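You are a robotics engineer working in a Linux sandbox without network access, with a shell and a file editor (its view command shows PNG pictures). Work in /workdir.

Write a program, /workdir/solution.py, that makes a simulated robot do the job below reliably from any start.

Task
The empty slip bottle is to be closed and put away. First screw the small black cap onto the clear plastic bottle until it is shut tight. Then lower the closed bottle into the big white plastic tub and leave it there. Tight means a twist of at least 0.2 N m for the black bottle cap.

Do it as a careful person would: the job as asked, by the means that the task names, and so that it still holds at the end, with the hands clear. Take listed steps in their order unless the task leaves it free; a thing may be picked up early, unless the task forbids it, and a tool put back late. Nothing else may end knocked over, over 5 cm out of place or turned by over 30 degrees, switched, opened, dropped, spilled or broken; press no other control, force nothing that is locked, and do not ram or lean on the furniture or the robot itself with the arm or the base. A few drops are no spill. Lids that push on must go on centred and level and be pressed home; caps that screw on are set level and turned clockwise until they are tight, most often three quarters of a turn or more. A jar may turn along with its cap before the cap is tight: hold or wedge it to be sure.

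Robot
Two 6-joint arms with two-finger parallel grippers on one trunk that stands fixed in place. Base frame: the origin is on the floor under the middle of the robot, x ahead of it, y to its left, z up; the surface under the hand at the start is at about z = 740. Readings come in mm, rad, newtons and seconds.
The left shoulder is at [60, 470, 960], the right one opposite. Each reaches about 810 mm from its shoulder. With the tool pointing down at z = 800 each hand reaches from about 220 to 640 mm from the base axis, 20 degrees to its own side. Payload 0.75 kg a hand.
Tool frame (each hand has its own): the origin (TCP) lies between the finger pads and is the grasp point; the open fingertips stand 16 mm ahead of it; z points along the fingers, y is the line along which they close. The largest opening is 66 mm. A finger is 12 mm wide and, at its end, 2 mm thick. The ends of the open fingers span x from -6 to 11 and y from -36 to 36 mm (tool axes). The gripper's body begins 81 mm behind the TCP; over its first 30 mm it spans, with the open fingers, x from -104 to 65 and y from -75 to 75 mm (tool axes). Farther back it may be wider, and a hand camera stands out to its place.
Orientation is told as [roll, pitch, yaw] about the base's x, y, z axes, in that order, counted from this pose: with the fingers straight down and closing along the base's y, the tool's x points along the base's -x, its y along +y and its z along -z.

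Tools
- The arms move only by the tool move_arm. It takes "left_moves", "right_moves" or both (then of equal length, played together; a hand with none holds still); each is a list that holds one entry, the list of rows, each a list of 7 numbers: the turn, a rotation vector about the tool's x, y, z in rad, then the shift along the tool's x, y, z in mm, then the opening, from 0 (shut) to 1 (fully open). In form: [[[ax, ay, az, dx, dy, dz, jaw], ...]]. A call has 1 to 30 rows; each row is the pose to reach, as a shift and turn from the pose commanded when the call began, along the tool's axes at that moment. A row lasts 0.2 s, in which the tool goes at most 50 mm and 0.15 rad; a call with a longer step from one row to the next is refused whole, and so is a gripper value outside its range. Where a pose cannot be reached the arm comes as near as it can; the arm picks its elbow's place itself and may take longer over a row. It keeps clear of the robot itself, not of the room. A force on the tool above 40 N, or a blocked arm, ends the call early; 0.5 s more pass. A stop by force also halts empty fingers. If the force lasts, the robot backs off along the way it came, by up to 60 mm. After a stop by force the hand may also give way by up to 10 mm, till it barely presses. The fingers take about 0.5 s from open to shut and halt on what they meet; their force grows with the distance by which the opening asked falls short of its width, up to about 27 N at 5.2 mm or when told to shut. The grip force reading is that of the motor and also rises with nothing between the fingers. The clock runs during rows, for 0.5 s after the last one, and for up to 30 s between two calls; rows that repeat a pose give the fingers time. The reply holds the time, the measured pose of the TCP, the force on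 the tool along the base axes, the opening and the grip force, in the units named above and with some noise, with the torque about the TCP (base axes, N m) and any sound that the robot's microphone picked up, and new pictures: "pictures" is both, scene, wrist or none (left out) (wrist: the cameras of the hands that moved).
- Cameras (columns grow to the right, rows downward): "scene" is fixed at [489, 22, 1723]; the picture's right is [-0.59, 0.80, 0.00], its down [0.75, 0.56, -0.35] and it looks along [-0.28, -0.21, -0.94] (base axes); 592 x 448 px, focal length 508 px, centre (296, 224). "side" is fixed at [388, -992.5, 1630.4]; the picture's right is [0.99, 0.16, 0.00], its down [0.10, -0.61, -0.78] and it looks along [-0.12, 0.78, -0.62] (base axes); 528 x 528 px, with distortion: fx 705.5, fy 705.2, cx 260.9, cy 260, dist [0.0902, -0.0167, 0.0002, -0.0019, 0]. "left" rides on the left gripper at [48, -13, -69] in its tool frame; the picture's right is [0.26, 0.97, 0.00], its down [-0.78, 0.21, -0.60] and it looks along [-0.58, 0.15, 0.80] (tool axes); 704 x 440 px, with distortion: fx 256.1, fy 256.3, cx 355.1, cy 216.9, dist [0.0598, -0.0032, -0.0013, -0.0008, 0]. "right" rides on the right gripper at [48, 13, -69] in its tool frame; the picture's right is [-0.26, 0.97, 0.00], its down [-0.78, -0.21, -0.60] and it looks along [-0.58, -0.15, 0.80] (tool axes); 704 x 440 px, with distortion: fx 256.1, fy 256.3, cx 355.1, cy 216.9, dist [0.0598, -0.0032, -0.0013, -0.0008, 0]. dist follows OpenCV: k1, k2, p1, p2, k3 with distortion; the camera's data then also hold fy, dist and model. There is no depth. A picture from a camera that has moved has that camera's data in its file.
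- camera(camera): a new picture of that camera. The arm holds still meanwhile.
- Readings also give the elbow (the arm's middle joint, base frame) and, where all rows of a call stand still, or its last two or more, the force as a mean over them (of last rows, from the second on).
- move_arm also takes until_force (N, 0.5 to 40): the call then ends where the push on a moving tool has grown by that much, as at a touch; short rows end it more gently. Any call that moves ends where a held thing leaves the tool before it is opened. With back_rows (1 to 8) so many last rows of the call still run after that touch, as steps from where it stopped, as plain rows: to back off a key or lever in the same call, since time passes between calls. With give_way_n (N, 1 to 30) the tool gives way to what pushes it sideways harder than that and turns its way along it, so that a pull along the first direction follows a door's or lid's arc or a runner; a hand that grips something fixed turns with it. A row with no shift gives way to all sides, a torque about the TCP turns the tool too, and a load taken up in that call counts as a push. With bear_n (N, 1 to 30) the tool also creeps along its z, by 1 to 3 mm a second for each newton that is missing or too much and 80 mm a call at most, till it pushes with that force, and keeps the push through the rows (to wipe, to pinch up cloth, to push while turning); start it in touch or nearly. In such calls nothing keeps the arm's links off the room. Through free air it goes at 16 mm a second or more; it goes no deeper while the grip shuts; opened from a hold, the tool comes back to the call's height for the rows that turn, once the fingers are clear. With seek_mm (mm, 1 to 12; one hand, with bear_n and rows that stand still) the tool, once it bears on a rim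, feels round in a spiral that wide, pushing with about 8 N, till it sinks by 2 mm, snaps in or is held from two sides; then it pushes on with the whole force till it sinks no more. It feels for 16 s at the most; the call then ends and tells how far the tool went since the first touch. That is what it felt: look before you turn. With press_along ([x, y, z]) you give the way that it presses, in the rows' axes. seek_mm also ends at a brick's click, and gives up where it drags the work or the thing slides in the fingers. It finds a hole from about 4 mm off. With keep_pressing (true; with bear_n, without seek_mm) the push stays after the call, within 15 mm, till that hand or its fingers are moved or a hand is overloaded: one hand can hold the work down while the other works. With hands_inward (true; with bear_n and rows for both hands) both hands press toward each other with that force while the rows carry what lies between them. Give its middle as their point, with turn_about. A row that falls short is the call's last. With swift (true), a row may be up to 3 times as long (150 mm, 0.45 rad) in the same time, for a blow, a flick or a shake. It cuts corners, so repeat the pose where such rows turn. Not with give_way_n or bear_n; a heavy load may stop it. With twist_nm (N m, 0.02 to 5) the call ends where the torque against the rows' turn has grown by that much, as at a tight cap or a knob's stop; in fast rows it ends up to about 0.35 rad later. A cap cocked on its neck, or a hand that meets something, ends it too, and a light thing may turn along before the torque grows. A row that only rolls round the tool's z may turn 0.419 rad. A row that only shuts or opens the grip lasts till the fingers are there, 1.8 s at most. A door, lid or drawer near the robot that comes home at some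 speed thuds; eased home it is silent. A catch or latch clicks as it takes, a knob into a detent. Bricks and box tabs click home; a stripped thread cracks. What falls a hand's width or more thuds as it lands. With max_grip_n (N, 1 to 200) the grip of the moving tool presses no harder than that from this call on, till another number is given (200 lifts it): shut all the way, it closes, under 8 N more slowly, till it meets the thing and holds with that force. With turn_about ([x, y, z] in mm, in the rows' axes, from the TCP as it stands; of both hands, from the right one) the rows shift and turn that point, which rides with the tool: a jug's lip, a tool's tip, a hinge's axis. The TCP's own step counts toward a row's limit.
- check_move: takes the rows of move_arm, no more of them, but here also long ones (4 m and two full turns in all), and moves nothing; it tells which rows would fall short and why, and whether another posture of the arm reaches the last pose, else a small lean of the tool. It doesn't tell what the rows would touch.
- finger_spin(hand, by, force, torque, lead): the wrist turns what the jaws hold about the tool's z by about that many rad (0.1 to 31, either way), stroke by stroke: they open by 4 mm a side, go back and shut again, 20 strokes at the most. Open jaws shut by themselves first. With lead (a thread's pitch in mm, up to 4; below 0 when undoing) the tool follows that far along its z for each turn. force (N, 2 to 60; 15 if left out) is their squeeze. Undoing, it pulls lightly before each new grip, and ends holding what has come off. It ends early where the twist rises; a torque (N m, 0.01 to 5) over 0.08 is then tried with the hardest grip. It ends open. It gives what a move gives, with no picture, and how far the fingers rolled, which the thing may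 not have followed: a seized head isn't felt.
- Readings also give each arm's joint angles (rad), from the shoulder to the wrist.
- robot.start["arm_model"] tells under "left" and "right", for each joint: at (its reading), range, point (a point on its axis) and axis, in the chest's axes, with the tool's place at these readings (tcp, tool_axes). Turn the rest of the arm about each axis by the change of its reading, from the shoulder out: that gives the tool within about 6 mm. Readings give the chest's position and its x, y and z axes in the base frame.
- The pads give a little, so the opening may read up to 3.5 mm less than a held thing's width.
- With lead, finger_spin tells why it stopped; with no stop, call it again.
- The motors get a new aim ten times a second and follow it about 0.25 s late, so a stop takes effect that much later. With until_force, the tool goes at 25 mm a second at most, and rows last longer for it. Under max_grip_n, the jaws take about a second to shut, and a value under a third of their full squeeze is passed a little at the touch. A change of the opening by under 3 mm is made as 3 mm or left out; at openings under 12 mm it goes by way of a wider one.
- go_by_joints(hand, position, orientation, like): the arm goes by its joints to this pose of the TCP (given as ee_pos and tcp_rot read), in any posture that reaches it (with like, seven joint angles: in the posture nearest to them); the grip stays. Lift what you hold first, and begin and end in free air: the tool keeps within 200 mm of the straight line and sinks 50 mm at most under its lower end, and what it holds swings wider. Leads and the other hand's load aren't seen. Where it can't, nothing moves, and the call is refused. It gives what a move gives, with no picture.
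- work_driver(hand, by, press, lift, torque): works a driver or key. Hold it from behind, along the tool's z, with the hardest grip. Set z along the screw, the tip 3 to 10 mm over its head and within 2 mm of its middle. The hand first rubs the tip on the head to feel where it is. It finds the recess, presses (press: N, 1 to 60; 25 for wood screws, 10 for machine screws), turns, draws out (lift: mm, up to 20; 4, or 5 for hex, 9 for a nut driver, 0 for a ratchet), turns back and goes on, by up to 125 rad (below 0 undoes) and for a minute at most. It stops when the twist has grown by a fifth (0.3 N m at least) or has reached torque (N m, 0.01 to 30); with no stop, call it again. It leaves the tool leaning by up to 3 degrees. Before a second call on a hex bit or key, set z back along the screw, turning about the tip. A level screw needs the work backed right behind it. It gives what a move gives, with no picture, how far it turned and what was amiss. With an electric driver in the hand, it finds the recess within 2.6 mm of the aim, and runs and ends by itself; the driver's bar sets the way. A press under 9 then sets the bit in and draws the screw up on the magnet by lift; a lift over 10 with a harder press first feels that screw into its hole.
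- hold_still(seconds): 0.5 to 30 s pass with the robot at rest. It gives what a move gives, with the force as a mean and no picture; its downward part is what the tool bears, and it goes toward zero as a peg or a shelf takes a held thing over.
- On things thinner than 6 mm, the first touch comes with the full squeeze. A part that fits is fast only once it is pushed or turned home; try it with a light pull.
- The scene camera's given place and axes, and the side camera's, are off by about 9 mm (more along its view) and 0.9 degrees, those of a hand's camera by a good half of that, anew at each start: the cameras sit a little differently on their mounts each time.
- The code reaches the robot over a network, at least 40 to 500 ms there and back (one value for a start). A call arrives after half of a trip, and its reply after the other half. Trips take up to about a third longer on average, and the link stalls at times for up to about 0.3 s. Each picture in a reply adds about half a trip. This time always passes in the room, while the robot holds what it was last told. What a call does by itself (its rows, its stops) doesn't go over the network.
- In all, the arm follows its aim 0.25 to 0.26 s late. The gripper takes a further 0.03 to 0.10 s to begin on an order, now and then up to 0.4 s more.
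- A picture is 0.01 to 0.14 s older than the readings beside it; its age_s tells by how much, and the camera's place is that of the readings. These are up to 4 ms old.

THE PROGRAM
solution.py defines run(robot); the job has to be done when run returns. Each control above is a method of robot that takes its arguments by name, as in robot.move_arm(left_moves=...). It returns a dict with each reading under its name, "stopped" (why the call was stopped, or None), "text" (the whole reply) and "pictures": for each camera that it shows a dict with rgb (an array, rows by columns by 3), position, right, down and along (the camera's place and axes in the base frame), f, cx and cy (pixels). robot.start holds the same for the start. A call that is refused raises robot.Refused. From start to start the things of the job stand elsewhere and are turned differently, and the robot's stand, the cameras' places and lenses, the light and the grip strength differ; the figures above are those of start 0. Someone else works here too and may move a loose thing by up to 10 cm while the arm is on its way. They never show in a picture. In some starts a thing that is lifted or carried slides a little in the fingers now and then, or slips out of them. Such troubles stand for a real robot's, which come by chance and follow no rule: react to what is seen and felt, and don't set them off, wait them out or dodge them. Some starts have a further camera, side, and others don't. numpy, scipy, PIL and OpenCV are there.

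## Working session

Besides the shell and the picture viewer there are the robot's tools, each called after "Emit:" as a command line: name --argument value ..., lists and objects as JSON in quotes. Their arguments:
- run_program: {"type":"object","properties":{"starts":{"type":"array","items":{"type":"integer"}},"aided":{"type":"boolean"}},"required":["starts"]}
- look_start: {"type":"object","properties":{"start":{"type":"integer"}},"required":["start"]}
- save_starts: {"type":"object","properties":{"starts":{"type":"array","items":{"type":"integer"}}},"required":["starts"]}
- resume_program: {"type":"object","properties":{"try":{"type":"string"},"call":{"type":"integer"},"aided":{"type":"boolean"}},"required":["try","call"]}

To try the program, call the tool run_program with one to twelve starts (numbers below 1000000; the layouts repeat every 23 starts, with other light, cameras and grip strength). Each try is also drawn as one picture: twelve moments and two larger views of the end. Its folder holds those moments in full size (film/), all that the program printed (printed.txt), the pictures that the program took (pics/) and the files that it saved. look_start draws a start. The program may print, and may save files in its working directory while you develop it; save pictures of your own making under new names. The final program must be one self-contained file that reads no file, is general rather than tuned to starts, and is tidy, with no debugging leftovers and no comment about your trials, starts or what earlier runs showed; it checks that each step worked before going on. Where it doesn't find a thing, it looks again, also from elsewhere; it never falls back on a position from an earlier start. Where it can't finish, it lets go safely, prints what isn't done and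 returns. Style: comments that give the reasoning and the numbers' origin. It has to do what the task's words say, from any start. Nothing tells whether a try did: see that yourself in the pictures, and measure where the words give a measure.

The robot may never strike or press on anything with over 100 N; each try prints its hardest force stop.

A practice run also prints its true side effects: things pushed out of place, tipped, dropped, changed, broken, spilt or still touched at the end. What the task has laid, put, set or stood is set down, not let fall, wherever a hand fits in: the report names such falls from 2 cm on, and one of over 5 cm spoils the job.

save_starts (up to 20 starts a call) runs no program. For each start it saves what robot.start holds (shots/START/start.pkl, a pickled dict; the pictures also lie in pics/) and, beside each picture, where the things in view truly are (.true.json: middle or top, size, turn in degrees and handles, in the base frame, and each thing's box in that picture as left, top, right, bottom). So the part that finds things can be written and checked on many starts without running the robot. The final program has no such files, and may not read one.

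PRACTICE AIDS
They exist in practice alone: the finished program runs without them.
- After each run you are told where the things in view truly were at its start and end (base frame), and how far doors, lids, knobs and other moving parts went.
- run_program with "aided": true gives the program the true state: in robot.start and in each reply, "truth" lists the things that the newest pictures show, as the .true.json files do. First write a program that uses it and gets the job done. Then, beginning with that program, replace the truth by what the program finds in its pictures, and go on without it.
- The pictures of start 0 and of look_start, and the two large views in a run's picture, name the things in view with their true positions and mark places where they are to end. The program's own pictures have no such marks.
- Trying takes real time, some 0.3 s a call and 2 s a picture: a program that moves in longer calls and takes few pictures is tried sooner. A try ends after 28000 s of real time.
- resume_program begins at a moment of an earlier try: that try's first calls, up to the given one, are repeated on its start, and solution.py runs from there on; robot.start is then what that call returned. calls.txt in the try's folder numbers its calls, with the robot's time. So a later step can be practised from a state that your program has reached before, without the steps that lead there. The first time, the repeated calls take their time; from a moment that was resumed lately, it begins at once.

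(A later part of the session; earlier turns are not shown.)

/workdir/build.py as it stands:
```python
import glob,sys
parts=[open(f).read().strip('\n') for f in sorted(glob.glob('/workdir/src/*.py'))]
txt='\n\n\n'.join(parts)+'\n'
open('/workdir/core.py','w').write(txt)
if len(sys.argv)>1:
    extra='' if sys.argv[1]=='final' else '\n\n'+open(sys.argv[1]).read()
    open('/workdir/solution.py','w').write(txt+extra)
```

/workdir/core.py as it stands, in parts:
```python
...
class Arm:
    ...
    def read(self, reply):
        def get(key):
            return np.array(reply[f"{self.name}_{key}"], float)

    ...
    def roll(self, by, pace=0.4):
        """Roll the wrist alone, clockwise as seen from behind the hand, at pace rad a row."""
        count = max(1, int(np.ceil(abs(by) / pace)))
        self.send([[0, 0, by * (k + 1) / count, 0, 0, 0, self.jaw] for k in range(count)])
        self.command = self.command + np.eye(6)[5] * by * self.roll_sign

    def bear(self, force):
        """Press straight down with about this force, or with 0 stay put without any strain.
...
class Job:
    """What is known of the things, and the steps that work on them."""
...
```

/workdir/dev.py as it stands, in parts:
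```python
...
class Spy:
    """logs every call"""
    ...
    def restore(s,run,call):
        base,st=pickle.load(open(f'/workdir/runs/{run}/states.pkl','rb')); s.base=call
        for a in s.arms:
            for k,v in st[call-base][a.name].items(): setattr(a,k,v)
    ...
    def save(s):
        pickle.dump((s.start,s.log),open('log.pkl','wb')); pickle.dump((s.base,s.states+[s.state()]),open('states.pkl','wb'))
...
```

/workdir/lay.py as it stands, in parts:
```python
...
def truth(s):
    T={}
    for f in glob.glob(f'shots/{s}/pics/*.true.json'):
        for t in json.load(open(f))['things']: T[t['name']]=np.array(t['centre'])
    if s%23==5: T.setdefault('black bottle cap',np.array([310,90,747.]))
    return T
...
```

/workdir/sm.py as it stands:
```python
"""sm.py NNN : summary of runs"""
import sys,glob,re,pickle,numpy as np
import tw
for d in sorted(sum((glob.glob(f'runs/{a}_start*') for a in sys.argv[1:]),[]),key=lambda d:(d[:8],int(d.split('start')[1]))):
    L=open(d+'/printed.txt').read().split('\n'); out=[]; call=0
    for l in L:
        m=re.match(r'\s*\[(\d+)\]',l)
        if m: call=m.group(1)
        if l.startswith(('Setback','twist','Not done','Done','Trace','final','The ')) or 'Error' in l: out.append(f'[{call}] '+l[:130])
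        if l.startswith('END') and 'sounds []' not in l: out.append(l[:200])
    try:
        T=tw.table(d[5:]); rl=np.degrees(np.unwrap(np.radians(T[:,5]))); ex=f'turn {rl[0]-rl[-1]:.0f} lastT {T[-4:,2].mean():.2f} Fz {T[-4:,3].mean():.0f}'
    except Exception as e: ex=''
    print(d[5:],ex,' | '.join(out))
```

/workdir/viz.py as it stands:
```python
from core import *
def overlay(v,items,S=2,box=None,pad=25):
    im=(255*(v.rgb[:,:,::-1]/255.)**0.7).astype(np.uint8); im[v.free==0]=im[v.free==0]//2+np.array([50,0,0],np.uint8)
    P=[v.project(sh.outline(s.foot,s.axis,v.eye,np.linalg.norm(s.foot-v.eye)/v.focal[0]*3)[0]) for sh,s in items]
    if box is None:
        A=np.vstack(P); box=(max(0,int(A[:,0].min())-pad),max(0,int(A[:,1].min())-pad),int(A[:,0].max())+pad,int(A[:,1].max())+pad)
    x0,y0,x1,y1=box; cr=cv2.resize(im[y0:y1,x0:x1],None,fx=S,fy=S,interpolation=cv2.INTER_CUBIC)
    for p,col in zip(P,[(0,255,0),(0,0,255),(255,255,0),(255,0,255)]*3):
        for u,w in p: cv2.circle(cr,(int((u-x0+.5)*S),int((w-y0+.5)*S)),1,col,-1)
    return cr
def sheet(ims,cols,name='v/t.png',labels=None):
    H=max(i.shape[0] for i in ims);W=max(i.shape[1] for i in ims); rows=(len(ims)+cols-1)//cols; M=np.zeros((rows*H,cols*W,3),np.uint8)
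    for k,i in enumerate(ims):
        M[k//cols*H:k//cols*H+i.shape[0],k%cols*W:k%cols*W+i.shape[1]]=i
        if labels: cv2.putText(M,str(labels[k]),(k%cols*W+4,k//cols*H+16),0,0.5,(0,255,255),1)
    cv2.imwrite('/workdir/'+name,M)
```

```bash
cd /workdir; OMP_NUM_THREADS=1 python3 sm.py 015; OMP_NUM_THREADS=1 python3 pool.py 015
```

```text
015_start10 turn 318 lastT 0.38 Fz 28 [83] twist 0.29 N m, cap at 117.4 mm, tilt 1.8 | [108] final cap 0.89 [  2.8   3.9 118. ] 2.2
015_start11 turn 320 lastT 0.37 Fz 25 [67] twist 0.29 N m, cap at 117.4 mm, tilt 1.8 | [92] final cap 0.89 [  0.5   3.2 116.5] 2.3
015_start14 turn 319 lastT 0.29 Fz 27 [87] twist 0.28 N m, cap at 117.5 mm, tilt 2.4 | [112] final cap 0.92 [  0.3  -0.2 118.3] 2.0
015_start15 turn 319 lastT 0.37 Fz 27 [84] twist 0.29 N m, cap at 117.3 mm, tilt 1.9 | [107] final cap 0.87 [ -0.7  -1.5 117.5] 1.1
015_start16 turn 318 lastT 0.36 Fz 27 [84] twist 0.28 N m, cap at 117.3 mm, tilt 1.3 | [107] final cap 0.91 [  4.3   2.4 117. ] 3.6
015_start17 turn 317 lastT 0.33 Fz 21 [9] Setback: the bottle is not where it was seen before | [117] twist 0.25 N m, cap at 118.9 mm, tilt 4.8 | [141] final cap 0.73 [ -0.9  -1.  116. ] 2.3
015_start19 turn 320 lastT 0.35 Fz 29 [90] twist 0.30 N m, cap at 117.5 mm, tilt 1.6 | [113] final cap 0.26 [  1.4  -0.4 135.3] 1.8 | [113] Setback: the bottle does not stand where it was let go
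015_start20 turn 316 lastT 0.22 Fz 18 [89] twist 0.23 N m, cap at 118.4 mm, tilt 2.6 | [113] twist 0.23 N m, cap at 117.1 mm, tilt 1.8 | [138] final cap 0.78 [  3.9   4.4 116.5] 4.6
015_start21 turn 325 lastT 0.38 Fz 28 [75] twist 0.30 N m, cap at 119.5 mm, tilt 0.2 | [105] Setback: the hand did not get round the bottle | [134] final cap 0.26 [  4.5   2.5 128.5] 3.7 | [134] Setback: the bottle does not stand where it was let go
015_start22 turn 387 lastT 0.45 Fz 28 [70] twist 0.35 N m, cap at 116.9 mm, tilt 2.2 | [97] final cap 0.92 [  2.1   1.9 117.7] 1.9
015_start23 turn 320 lastT 0.32 Fz 26 [61] twist 0.13 N m, cap at 117.4 mm, tilt 1.1 | [82] twist 0.29 N m, cap at 117.2 mm, tilt 1.5 | [124] final cap 0.87 [ -0.8   4.  116.5] 3.8
015_start24 turn 318 lastT 0.25 Fz 22 [102] twist 0.24 N m, cap at 118.0 mm, tilt 3.3 | [146] twist 0.26 N m, cap at 118.2 mm, tilt 1.9 | [172] final cap 0.92 [ -1.2   5.4 114.6] 2.2
015_start10 total 352.0 idle 0.079 grip 33 plateau n 6 T 0.285 Fz 26.8 ratio 0.0123 first stroke 317.0 Fmax 31
015_start11 total 354.0 idle 0.086 grip 33 plateau n 5 T 0.295 Fz 25.1 ratio 0.0135 first stroke 316.0 Fmax 29
015_start14 total 353.0 idle 0.010 grip 28 plateau n 12 T 0.268 Fz 27.4 ratio 0.0114 first stroke 313.0 Fmax 35
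015_start15 total 354.0 idle 0.047 grip 33 plateau n 5 T 0.301 Fz 27.0 ratio 0.0128 first stroke 315.0 Fmax 33
015_start16 total 351.0 idle 0.047 grip 32 plateau n 5 T 0.301 Fz 27.3 ratio 0.0127 first stroke 313.0 Fmax 29
015_start17 total 350.0 idle 0.114 grip 24 plateau n 25 T 0.233 Fz 22.6 ratio 0.0123 first stroke 311.0 Fmax 34
015_start19 total 354.0 idle 0.050 grip 33 plateau n 5 T 0.306 Fz 29.4 ratio 0.0120 first stroke 318.0 Fmax 34
015_start20 total 349.0 idle 0.057 grip 20 plateau n 36 T 0.202 Fz 21.2 ratio 0.0117 first stroke 313.0 Fmax 29
015_start21 total 357.0 idle 0.044 grip 33 plateau n 4 T 0.335 Fz 28.4 ratio 0.0134 first stroke 316.0 Fmax 30
015_start22 total 419.0 idle 0.060 grip 33 plateau n 4 T 0.401 Fz 28.2 ratio 0.0158 first stroke 305.0 Fmax 33
015_start23 total 351.0 idle 0.028 grip 33 plateau n 9 T 0.247 Fz 22.2 ratio 0.0131 first stroke 305.0 Fmax 33
015_start24 total 350.0 idle 0.056 grip 22 plateau n 52 T 0.216 Fz 21.8 ratio 0.0119 first stroke 295.0 Fmax 32
```

```bash
cd /workdir; grep -n "sink\|bear\|roll \|grip\|twist" runs/015_start22/printed.txt | cut -c1-200 | head -40; grep -n "bear\|roll \|grip\|twist" runs/015_start20/printed.txt | cut -c1-200 | sed -n 3,50p; OMP_NUM_THREADS=1 python3 fv.py z1.5 015_start19 113 015_start21 134 015_start17 141 015_start20 138
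```

```text
18:  [16] grip l 0 -> 38.7 33.5N
28:  [29] sink True miss [ 0.1 -2.4  1.1] F [-0.1 -0.3 10.7]
29:  [30] bear 12.0 F [ 4.9 -9.7 18.1] tcp [258.9  23.7 877.2]
33:  [32] roll 2.24 T 0.06 F [ 2.5 -5.3 15.7] tcp [258.4  24.2 876.5] w38.7 rel -118 bot [266.0, 39.0, 804.0] y143 t0 cap [266.0, 38.0, 869.0] t5
34:  [33] roll 1.64 T 0.08 F [ 0.   2.6 15.2] tcp [258.2  24.3 876.2] w38.7 rel -150 bot [267.0, 38.0, 804.0] y141 t0 cap [267.0, 37.0, 869.0] t4
35:  [34] roll 1.04 T 0.04 F [ 0.2 -0.6 14.9] tcp [258.4  24.9 874.9] w38.7 rel 177 bot [267.0, 37.0, 804.0] y139 t0 cap [267.0, 37.0, 868.0] t0
36:  [35] roll 0.44 T 0.04 F [-0.4  1.6 12.8] tcp [258.7  25.1 874.6] w38.7 rel 144 bot [267.0, 37.0, 804.0] y138 t0 cap [267.0, 36.0, 868.0] t1
37:  [36] roll -0.16 T 0.09 F [-2.5  7.4 10.9] tcp [258.7  25.2 874.4] w38.7 rel 111 bot [267.0, 36.0, 805.0] y137 t1 cap [266.0, 36.0, 868.0] t1
38:  [37] roll -0.76 T 0.17 F [ 2.8 -4.8 16.3] tcp [258.6  25.2 874.4] w38.7 rel 78 bot [266.0, 36.0, 805.0] y135 t1 cap [265.0, 36.0, 868.0] t2
39:  [38] roll -1.36 T 0.02 F [-1.   2.  12.6] tcp [258.6  25.3 874.3] w38.7 rel 46 bot [266.0, 36.0, 805.0] y133 t2 cap [264.0, 37.0, 867.0] t2
40:  [39] roll -1.96 T 0.06 F [-2.1  4.5 12.1] tcp [258.6  25.2 874.1] w38.7 rel 13 bot [265.0, 36.0, 805.0] y131 t2 cap [264.0, 38.0, 867.0] t2
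41:  [40] roll -2.56 T 0.08 F [-0.9  1.7 11.4] tcp [258.5  25.  873.9] w38.7 rel -18 bot [264.0, 36.0, 805.0] y128 t2 cap [264.0, 39.0, 867.0] t2
42:  [41] roll -2.80 T 0.04 F [ 0.3  0.2 13.2] tcp [258.1  24.8 873.8] w38.7 rel -30 bot [264.0, 37.0, 805.0] y126 t2 cap [264.0, 39.0, 867.0] t2
43:  [42] bear 0 F [ 2.3 -5.3  1.4] tcp [258.2  24.8 874.1]
44:  [43] grip l 66.0 -> 65.8 0.1N
50:  [52] grip l 0 -> 38.0 32.8N
51:  [53] bear 28.0 F [ 2.7 -6.3 30.1] tcp [256.7  20.3 873.6]
52:  [54] roll 2.65 T 0.11 F [ 2.4 -4.  30.6] tcp [256.2  20.  873.5] w38.0 rel -40 bot [264.0, 34.0, 804.0] y125 t0 cap [263.0, 34.0, 865.0] t0
53:  [55] roll 2.45 T 0.12 F [ 4.5 -8.5 30.1] tcp [256.   20.1 873.4] w38.0 rel -52 bot [264.0, 34.0, 804.0] y125 t0 cap [263.0, 34.0, 865.0] t0
54:  [56] roll 2.25 T 0.06 F [  4.8 -10.8  30.6] tcp [255.8  20.2 873.2] w38.0 rel -63 bot [264.0, 34.0, 804.0] y125 t0 cap [263.0, 34.0, 865.0] t0
55:  [57] roll 2.05 T 0.11 F [  5.  -11.4  30.8] tcp [255.6  20.3 872.9] w38.0 rel -75 bot [264.0, 34.0, 804.0] y125 t0 cap [264.0, 34.0, 865.0] t0
56:  [58] roll 1.85 T 0.15 F [ 2.7 -6.2 28. ] tcp [255.5  20.5 872.8] w38.0 rel -85 bot [264.0, 34.0, 804.0] y124 t0 cap [264.0, 34.0, 865.0] t0
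57:  [59] roll 1.65 T 0.17 F [ 1.2 -2.3 28. ] tcp [255.3  20.6 872.6] w38.0 rel -96 bot [264.0, 34.0, 804.0] y124 t0 cap [264.0, 34.0, 865.0] t0
58:  [60] roll 1.45 T 0.12 F [-3.6  6.1 25.5] tcp [255.3  20.8 872.5] w38.0 rel -108 bot [264.0, 34.0, 804.0] y124 t0 cap [264.0, 34.0, 865.0] t0
59:  [61] roll 1.24 T 0.04 F [ 1.3 -7.2 29.9] tcp [255.3  20.9 872.6] w38.0 rel -120 bot [264.0, 34.0, 804.0] y124 t0 cap [264.0, 34.0, 865.0] t0
60:  [62] roll 1.05 T 0.22 F [ 0.2 -2.3 28.3] tcp [255.3  21.1 872.4] w38.0 rel -130 bot [264.0, 34.0, 804.0] y123 t0 cap [264.0, 34.0, 864.0] t0
61:  [63] bear 26.91111111111111 F [ 2.7 -7.7 32. ] tcp [255.3  21.2 872.4]
62:  [64] roll 0.86 T 0.39 F [ 3.7 -6.2 30.8] tcp [255.2  21.2 872.3] w38.0 rel -138 bot [264.0, 34.0, 804.0] y121 t0 cap [263.0, 34.0, 864.0] t0
63:  [65] roll 0.67 T 0.40 F [ 2.8 -6.5 30.6] tcp [255.2  21.1 872.2] w38.0 rel -143 bot [264.0, 34.0, 804.0] y114 t0 cap [263.0, 33.0, 864.0] t0
64:  [66] roll 0.47 T 0.47 F [ 1.4 -3.2 28.4] tcp [255.1  21.2 872.2] w38.0 rel -144 bot [263.0, 33.0, 804.0] y104 t0 cap [263.0, 33.0, 864.0] t0
65:  [67] roll 0.27 T 0.52 F [ 1.9 -0.8 26.6] tcp [255.   21.2 872.2] w38.0 rel -144 bot [263.0, 33.0, 804.0] y93 t0 cap [263.0, 33.0, 864.0] t0
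66:  [68] roll 0.07 T 0.47 F [ 1.  -2.7 27.3] tcp [254.8  21.2 872.2] w38.0 rel -145 bot [263.0, 33.0, 804.0] y82 t0 cap [262.0, 33.0, 864.0] t0
67:  [69] bear 0 F [ 4.3 -8.1  2.4] tcp [255.   21.2 872.8]
68:  [70] grip l 66.0 -> 65.8 0.0N
69:twist 0.35 N m, cap at 116.9 mm, tilt 2.2
81:  [85] grip r 0 -> 38.2 33.1N
89:  [95] sink True miss [2.6 1.  0.1] F [-14.4  -8.8   7.8]
90:  [96] bear 0 F [-5.4 -3.8 -2.1] tcp [ 447.9 -191.1  878.3]
91:  [97] grip r 66.0 -> 66.0 0.0N
35:  [35] roll 2.20 T 0.05 F [-1.9  4.3 13. ] tcp [321.6  28.9 879.4] w38.9 rel -158 bot [323.0, 28.0, 804.0] y-66 t1 cap [323.0, 28.0, 868.0] t1
36:  [36] roll 1.61 T 0.06 F [ 0.3 -0.3 12.8] tcp [321.3  28.8 879.2] w38.9 rel 168 bot [323.0, 28.0, 805.0] y-66 t1 cap [322.0, 28.0, 868.0] t1
37:  [37] roll 1.00 T 0.05 F [ 1.  -0.4 12.8] tcp [320.8  28.9 879. ] w38.9 rel 135 bot [322.0, 28.0, 805.0] y-68 t1 cap [322.0, 28.0, 868.0] t1
38:  [38] roll 0.41 T 0.08 F [-5.2  9.8 10.5] tcp [320.4  28.9 878.6] w38.9 rel 102 bot [322.0, 28.0, 805.0] y-69 t1 cap [321.0, 29.0, 867.0] t1
39:  [39] roll -0.20 T 0.07 F [-1.7 -0.3 12.7] tcp [319.8  28.7 878.2] w38.9 rel 68 bot [321.0, 28.0, 805.0] y-70 t1 cap [321.0, 29.0, 867.0] t1
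40:  [40] roll -0.80 T 0.09 F [ 0.7 -1.8 12.9] tcp [319.5  28.3 877.8] w38.9 rel 35 bot [321.0, 28.0, 804.0] y-71 t0 cap [321.0, 29.0, 866.0] t0
41:  [41] roll -1.40 T 0.10 F [-6.7  9.2  9.6] tcp [319.3  28.6 877.3] w38.9 rel 1 bot [321.0, 28.0, 804.0] y-72 t0 cap [321.0, 29.0, 866.0] t0
42:  [42] roll -2.00 T 0.05 F [ 0.9 -2.4 11.2] tcp [319.3  29.  876.8] w38.9 rel -33 bot [321.0, 28.0, 804.0] y-72 t0 cap [321.0, 29.0, 865.0] t0
43:  [43] roll -2.60 T 0.01 F [ 4.5 -7.6 15.6] tcp [319.3  29.  876.4] w38.9 rel -68 bot [321.0, 28.0, 804.0] y-72 t0 cap [321.0, 29.0, 865.0] t0
44:  [44] roll -2.80 T -0.00 F [-3.3  3.2 11. ] tcp [319.4  29.1 876.3] w38.9 rel -78 bot [321.0, 28.0, 804.0] y-73 t0 cap [321.0, 29.0, 865.0] t0
45:  [45] bear 0 F [  7.7 -12.1   3.5] tcp [319.5  28.9 876.6]
46:  [46] grip l 66.0 -> 65.8 0.1N
52:  [55] grip l 0 -> 38.2 21.4N
53:  [56] bear 21.4 F [ 3.3 -4.3 21.7] tcp [319.3  28.9 874. ]
54:  [57] roll 2.59 T 0.04 F [-0.1  2.9 21.2] tcp [319.2  28.9 873.9] w38.2 rel -89 bot [321.0, 28.0, 804.0] y-73 t0 cap [320.0, 28.0, 865.0] t0
55:  [58] roll 2.40 T 0.08 F [-0.1  1.9 20.8] tcp [319.2  29.  873.8] w38.2 rel -101 bot [320.0, 28.0, 804.0] y-73 t0 cap [320.0, 28.0, 865.0] t0
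56:  [59] roll 2.21 T 0.24 F [-2.   2.3 21. ] tcp [319.2  29.  873.7] w38.2 rel -111 bot [320.0, 28.0, 804.0] y-74 t0 cap [320.0, 28.0, 864.0] t0
57:  [60] roll 2.01 T 0.25 F [-3.   4.6 18.5] tcp [318.9  29.1 873.7] w38.2 rel -113 bot [320.0, 28.0, 804.0] y-83 t0 cap [320.0, 29.0, 864.0] t0
58:  [61] roll 1.81 T 0.32 F [  7.7 -12.2  25.6] tcp [318.8  29.1 873.6] w38.2 rel -113 bot [320.0, 29.0, 804.0] y-94 t0 cap [320.0, 29.0, 864.0] t0
59:  [62] roll 1.61 T 0.28 F [ 0.1 -0.9 22.4] tcp [318.5  29.  873.5] w38.2 rel -114 bot [320.0, 29.0, 804.0] y-105 t0 cap [320.0, 29.0, 864.0] t0
60:  [63] roll 1.41 T 0.24 F [  6.1 -11.6  24.7] tcp [318.4  29.  873.5] w38.2 rel -114 bot [319.0, 29.0, 804.0] y-116 t0 cap [319.0, 29.0, 864.0] t0
61:  [64] roll 1.21 T 0.28 F [  7.7 -12.9  25.3] tcp [318.3  29.1 873.5] w38.2 rel -114 bot [319.0, 29.0, 804.0] y-127 t0 cap [319.0, 29.0, 864.0] t0
62:  [65] roll 1.01 T 0.28 F [ 0.  -1.1 21.2] tcp [318.   29.2 873.5] w38.2 rel -114 bot [319.0, 29.0, 804.0] y-139 t0 cap [319.0, 29.0, 864.0] t0
63:  [66] bear 20.5 F [ 2.3 -5.  22.6] tcp [318.1  29.4 873.4]
64:  [67] roll 0.81 T 0.26 F [ 1.8 -3.4 23. ] tcp [318.   29.6 873.4] w38.2 rel -114 bot [319.0, 29.0, 804.0] y-150 t0 cap [319.0, 30.0, 864.0] t0
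65:  [68] roll 0.61 T 0.26 F [ 4.5 -5.2 24.1] tcp [318.   29.7 873.3] w38.2 rel -115 bot [319.0, 30.0, 804.0] y-161 t0 cap [319.0, 30.0, 864.0] t0
66:  [69] roll 0.41 T 0.29 F [ 1.   0.7 21.8] tcp [318.1  29.7 873.3] w38.2 rel -114 bot [319.0, 30.0, 804.0] y-173 t0 cap [319.0, 30.0, 864.0] t0
67:  [70] roll 0.21 T 0.29 F [ 1.1 -2.  22.7] tcp [318.   29.7 873.3] w38.2 rel -115 bot [319.0, 30.0, 804.0] y176 t0 cap [319.0, 30.0, 864.0] t0
68:  [71] roll 0.01 T 0.27 F [ 0.8 -1.2 22.7] tcp [318.   29.8 873.3] w38.2 rel -114 bot [319.0, 30.0, 804.0] y164 t0 cap [319.0, 30.0, 864.0] t0
69:  [72] roll -0.19 T 0.30 F [ 1.4 -1.  22.5] tcp [317.9  29.8 873.3] w38.2 rel -114 bot [319.0, 30.0, 804.0] y153 t0 cap [319.0, 30.0, 864.0] t0
70:  [73] roll -0.39 T 0.29 F [ 2.5 -4.4 24. ] tcp [317.9  29.8 873.3] w38.2 rel -115 bot [319.0, 30.0, 804.0] y142 t0 cap [319.0, 30.0, 864.0] t0
71:  [74] roll -0.59 T 0.29 F [ 2.9 -1.4 23.9] tcp [317.9  29.9 873.3] w38.2 rel -114 bot [319.0, 30.0, 804.0] y130 t0 cap [319.0, 30.0, 864.0] t0
72:  [75] roll -0.79 T 0.30 F [ 0.1 -1.8 22.6] tcp [318.   29.8 873.2] w38.2 rel -115 bot [319.0, 30.0, 804.0] y119 t0 cap [319.0, 30.0, 864.0] t0
73:  [76] bear 18.866666666666667 F [ 1.4 -3.  22.1] tcp [317.9  29.9 873.2]
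74:  [77] roll -0.99 T 0.29 F [-1.3  0.1 21.3] tcp [317.8  29.9 873.3] w38.2 rel -114 bot [319.0, 30.0, 804.0] y107 t0 cap [319.0, 30.0, 864.0] t0
75:  [78] roll -1.19 T 0.27 F [-2.9  3.7 18.8] tcp [317.8  30.  873.3] w38.2 rel -115 bot [319.0, 30.0, 804.0] y96 t0 cap [319.0, 30.0, 864.0] t0
76:  [79] roll -1.39 T 0.28 F [-3.4  3.3 20.5] tcp [317.8  30.2 873.3] w38.2 rel -114 bot [319.0, 30.0, 804.0] y84 t0 cap [319.0, 30.0, 864.0] t0
77:  [80] roll -1.59 T 0.25 F [-2.6  2.9 19.8] tcp [317.9  30.3 873.2] w38.2 rel -115 bot [320.0, 30.0, 804.0] y73 t0 cap [320.0, 30.0, 864.0] t0
78:  [81] roll -1.79 T 0.25 F [ 1.5 -2.7 22.6] tcp [318.2  30.1 873.2] w38.2 rel -114 bot [320.0, 30.0, 804.0] y61 t0 cap [320.0, 30.0, 864.0] t0
79:  [82] roll -1.99 T 0.28 F [ 2.3 -3.1 22.4] tcp [318.2  30.1 873.2] w38.2 rel -114 bot [320.0, 30.0, 804.0] y50 t0 cap [320.0, 30.0, 864.0] t0
80:  [83] roll -2.19 T 0.28 F [ 0.5 -2.7 21.4] tcp [318.2  30.1 873.1] w38.2 rel -115 bot [320.0, 30.0, 804.0] y39 t0 cap [320.0, 30.0, 864.0] t0
81:  [84] roll -2.39 T 0.29 F [ 1.8 -1.7 19.9] tcp [318.1  30.3 873.1] w38.2 rel -114 bot [320.0, 30.0, 804.0] y27 t0 cap [320.0, 30.0, 864.0] t0
82:  [85] roll -2.59 T 0.27 F [-6.   8.7 17.4] tcp [317.9  30.7 873. ] w38.2 rel -114 bot [320.0, 30.0, 804.0] y15 t0 cap [320.0, 30.0, 864.0] t0
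83:  [86] bear 19.81111111111111 F [  8.1 -10.4  24.2] tcp [318.   30.6 872.9]
84:  [87] roll -2.79 T 0.27 F [ 3.7 -6.9 24. ] tcp [318.1  30.6 872.9] w38.2 rel -114 bot [320.0, 30.0, 804.0] y4 t0 cap [320.0, 30.0, 864.0] t0
85:  [88] bear 0 F [ 6.8 -9.6  3.1] tcp [318.4  30.4 873.4]
86:  [89] grip l 66.0 -> 66.0 0.1N
87:twist 0.23 N m, cap at 118.4 mm, tilt 2.6Traceback (most recent call last):
  File "/workdir/fv.py", line 30, in <module>
    v,its=view(run,int(a)); its=best(its); ims.append(overlay(v,its,S,box)); L.append(f'{run[4:]}:{a} '+' '.join(f'{s.score:.2f}' for _,s in its))
          ~~~~^^^^^^^^^^^^
  File "/workdir/fv.py", line 12, in view
    v=View(rep['pictures'][h]); v.rep=rep; v.hand=h; fs=[f for f in F if f[0]==call]; v.truth={t['name'].split()[-1]:t for t in rep.get('truth',[])}
           ~~~~~~~~~~~~~~~^^^
KeyError: 'right'
```

View /workdir/v/t.png

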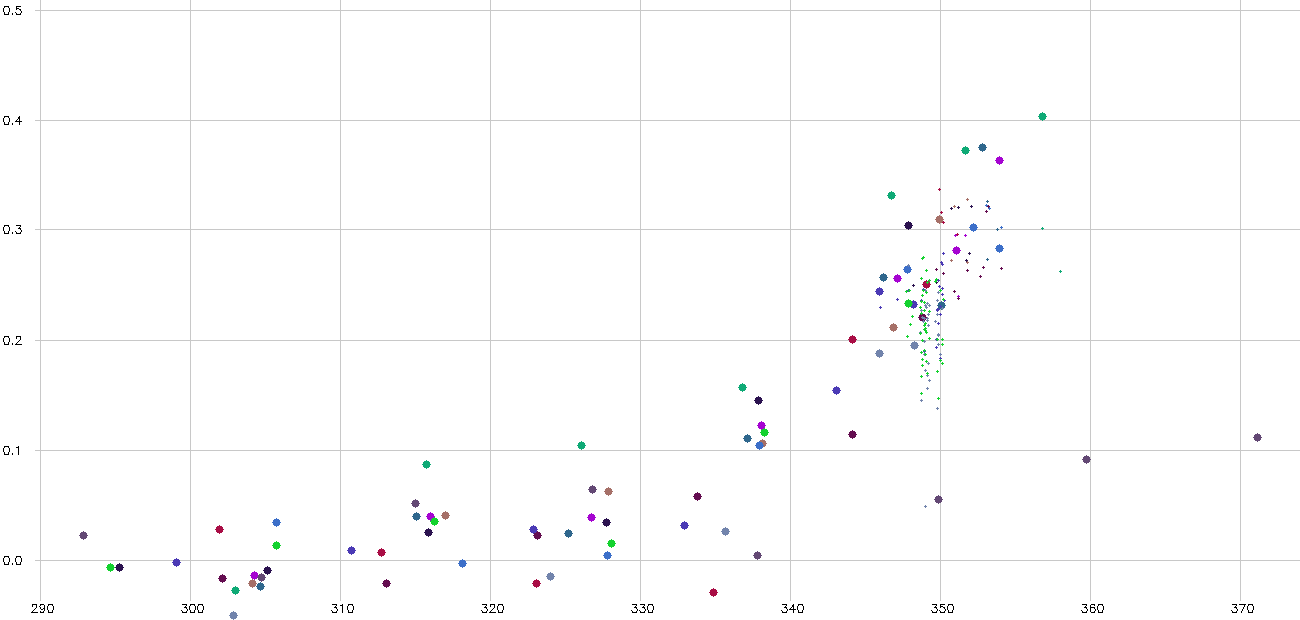

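```bash
cd /workdir; cat > x_tw.py <<'E'
import sys; sys.path.insert(0,'/workdir')
import dev
from dev import *
dev.KEEP=('command','checks','skew','lens','jaw')
def run(robot):
    r=Spy(robot,0); job=Job(r); r.arms=job.arms; a=job.left
    r.restore('015_start20',55); a.read(robot.start)
    def relang():
        b=r.truth['slip bottle']; c=r.truth['black bottle cap']; return (c['yaw']-b['yaw']+180)%360-180,b['yaw']
    def steps(n,by,lab,pace=.1):
        T=[];F=[];R=[];Y=[];Z=[]
        for _ in range(n):
            a.roll(by,pace=pace); T.append(a.twist); F.append(a.force); q=relang(); R.append(round(q[0])); Y.append(round(q[1])); Z.append(round(float(a.tcp[2]),1))
        F=np.array(F)
        print(lab,'T',np.round(np.array(T)*100).astype(int).tolist(),'mean %.3f'%np.mean(T[1:]),'Fz %.1f'%F[:,2].mean(),'|F|max %.0f'%np.linalg.norm(F,axis=1).max(),'rel',R,'yaw',np.diff(Y).tolist(),'z',Z,'grip',a.squeeze,r.last.get('sound',''))
    try:
        for f,n in((21,6),(24,4),(27,4),(30,4),(30,4)):
            a.bear(f); steps(n,.2,f'tight{f}')
        a.bear(28); steps(2,.4,'fast',.4)
    except Setback as e: print(e, r.last['text'][-900:])
    r.save()
E
python3 build.py x_tw.py; grep -n "final\|let_go\|grip r 66\|grip l 66" runs/015_start{19,21}/printed.txt | tail; OMP_NUM_THREADS=1 python3 fv.py z1.5 015_start19 115 015_start21 136 015_start17 143 015_start20 140
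```

```text
runs/015_start19/printed.txt:21:  [25] grip l 66.0 -> 65.7 0.0N
runs/015_start19/printed.txt:66:  [70] grip l 66.0 -> 65.7 0.0N
runs/015_start19/printed.txt:83:  [90] grip l 66.0 -> 66.0 0.0N
runs/015_start19/printed.txt:104:  [113] grip r 66.0 -> 65.7 0.1N
runs/015_start19/printed.txt:105:final cap 0.26 [  1.4  -0.4 135.3] 1.8
runs/015_start21/printed.txt:56:  [56] grip l 66.0 -> 66.0 0.1N
runs/015_start21/printed.txt:72:  [75] grip l 66.0 -> 65.7 0.1N
runs/015_start21/printed.txt:87:  [92] grip l 66.0 -> 65.7 0.0N
runs/015_start21/printed.txt:118:  [134] grip r 66.0 -> 65.7 0.1N
runs/015_start21/printed.txt:119:final cap 0.26 [  4.5   2.5 128.5] 3.7
```

Emit:
resume_program --try "015_start20" --call 55 --aided true

```text
start 20: the program ran to its end; ended at 149 s after 30 calls; force stops 0; side effects: slip bottle is still touched; slip bottle/cap is still touched; picture: runs/016_start20/film.png
truly, at the start (base frame, mm): slip bottle middle [321.0, 29.0, 804.0], turned -65.0 degrees; reclaim tub middle [370.0, -149.0, 805.0], turned -22.0 degrees; black bottle cap middle [360.0, 140.0, 747.0], turned -90.0 degrees; wire scoring tool middle [473.0, 259.0, 746.0], turned -86.0 degrees
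truly, at the end (base frame, mm): slip bottle middle [322.0, 40.0, 804.0], turned 39.0 degrees; reclaim tub middle [370.0, -149.0, 805.0], turned -22.0 degrees; black bottle cap middle [322.0, 39.0, 864.0], turned -77.0 degrees; wire scoring tool middle [473.0, 259.0, 746.0], turned -86.0 degrees; wooden spoon middle [512.0, 400.0, 747.0], turned -89.0 degrees; large clay slab middle [628.0, 305.0, 756.0], turned -85.0 degrees; slip jar middle [729.0, -117.0, 806.0], turned -92.0 degrees
tight21 T [0, 15, 19, 28, 24, 28] mean 0.228 Fz 22.3 |F|max 30 rel [-89, -100, -108, -114, -113, -113] yaw [0, -3, -6, -12, -11] z [873.9, 873.8, 873.8, 873.6, 873.6, 873.6] grip 20.6 
tight24 T [31, 35, 33, 29] mean 0.323 Fz 26.3 |F|max 31 rel [-115, -116, -115, -116] yaw [-11, -12, -11] z [873.1, 873.0, 872.9, 872.8] grip 21.0 
tight27 T [26, 34, 36, 31] mean 0.337 Fz 27.8 |F|max 31 rel [-117, -116, -116, -116] yaw [-11, 348, -11] z [872.6, 872.4, 872.3, 872.2] grip 20.9 
tight30 T [21, 24, 27, 33] mean 0.281 Fz 24.8 |F|max 26 rel [-116, -117, -116, -116] yaw [-11, -12, -11] z [865.1, 864.8, 864.8, 864.5] grip 21.1 
tight30 T [21, 24, 32, 32] mean 0.293 Fz 28.0 |F|max 29 rel [-116, -116, -116, -116] yaw [-8, -9, -10] z [863.3, 862.9, 862.8, 862.7] grip 20.9 
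fast T [40, 36] mean 0.363 Fz 30.0 |F|max 33 rel [-116, -116] yaw [-23] z [862.5, 862.5] grip 21.3
```

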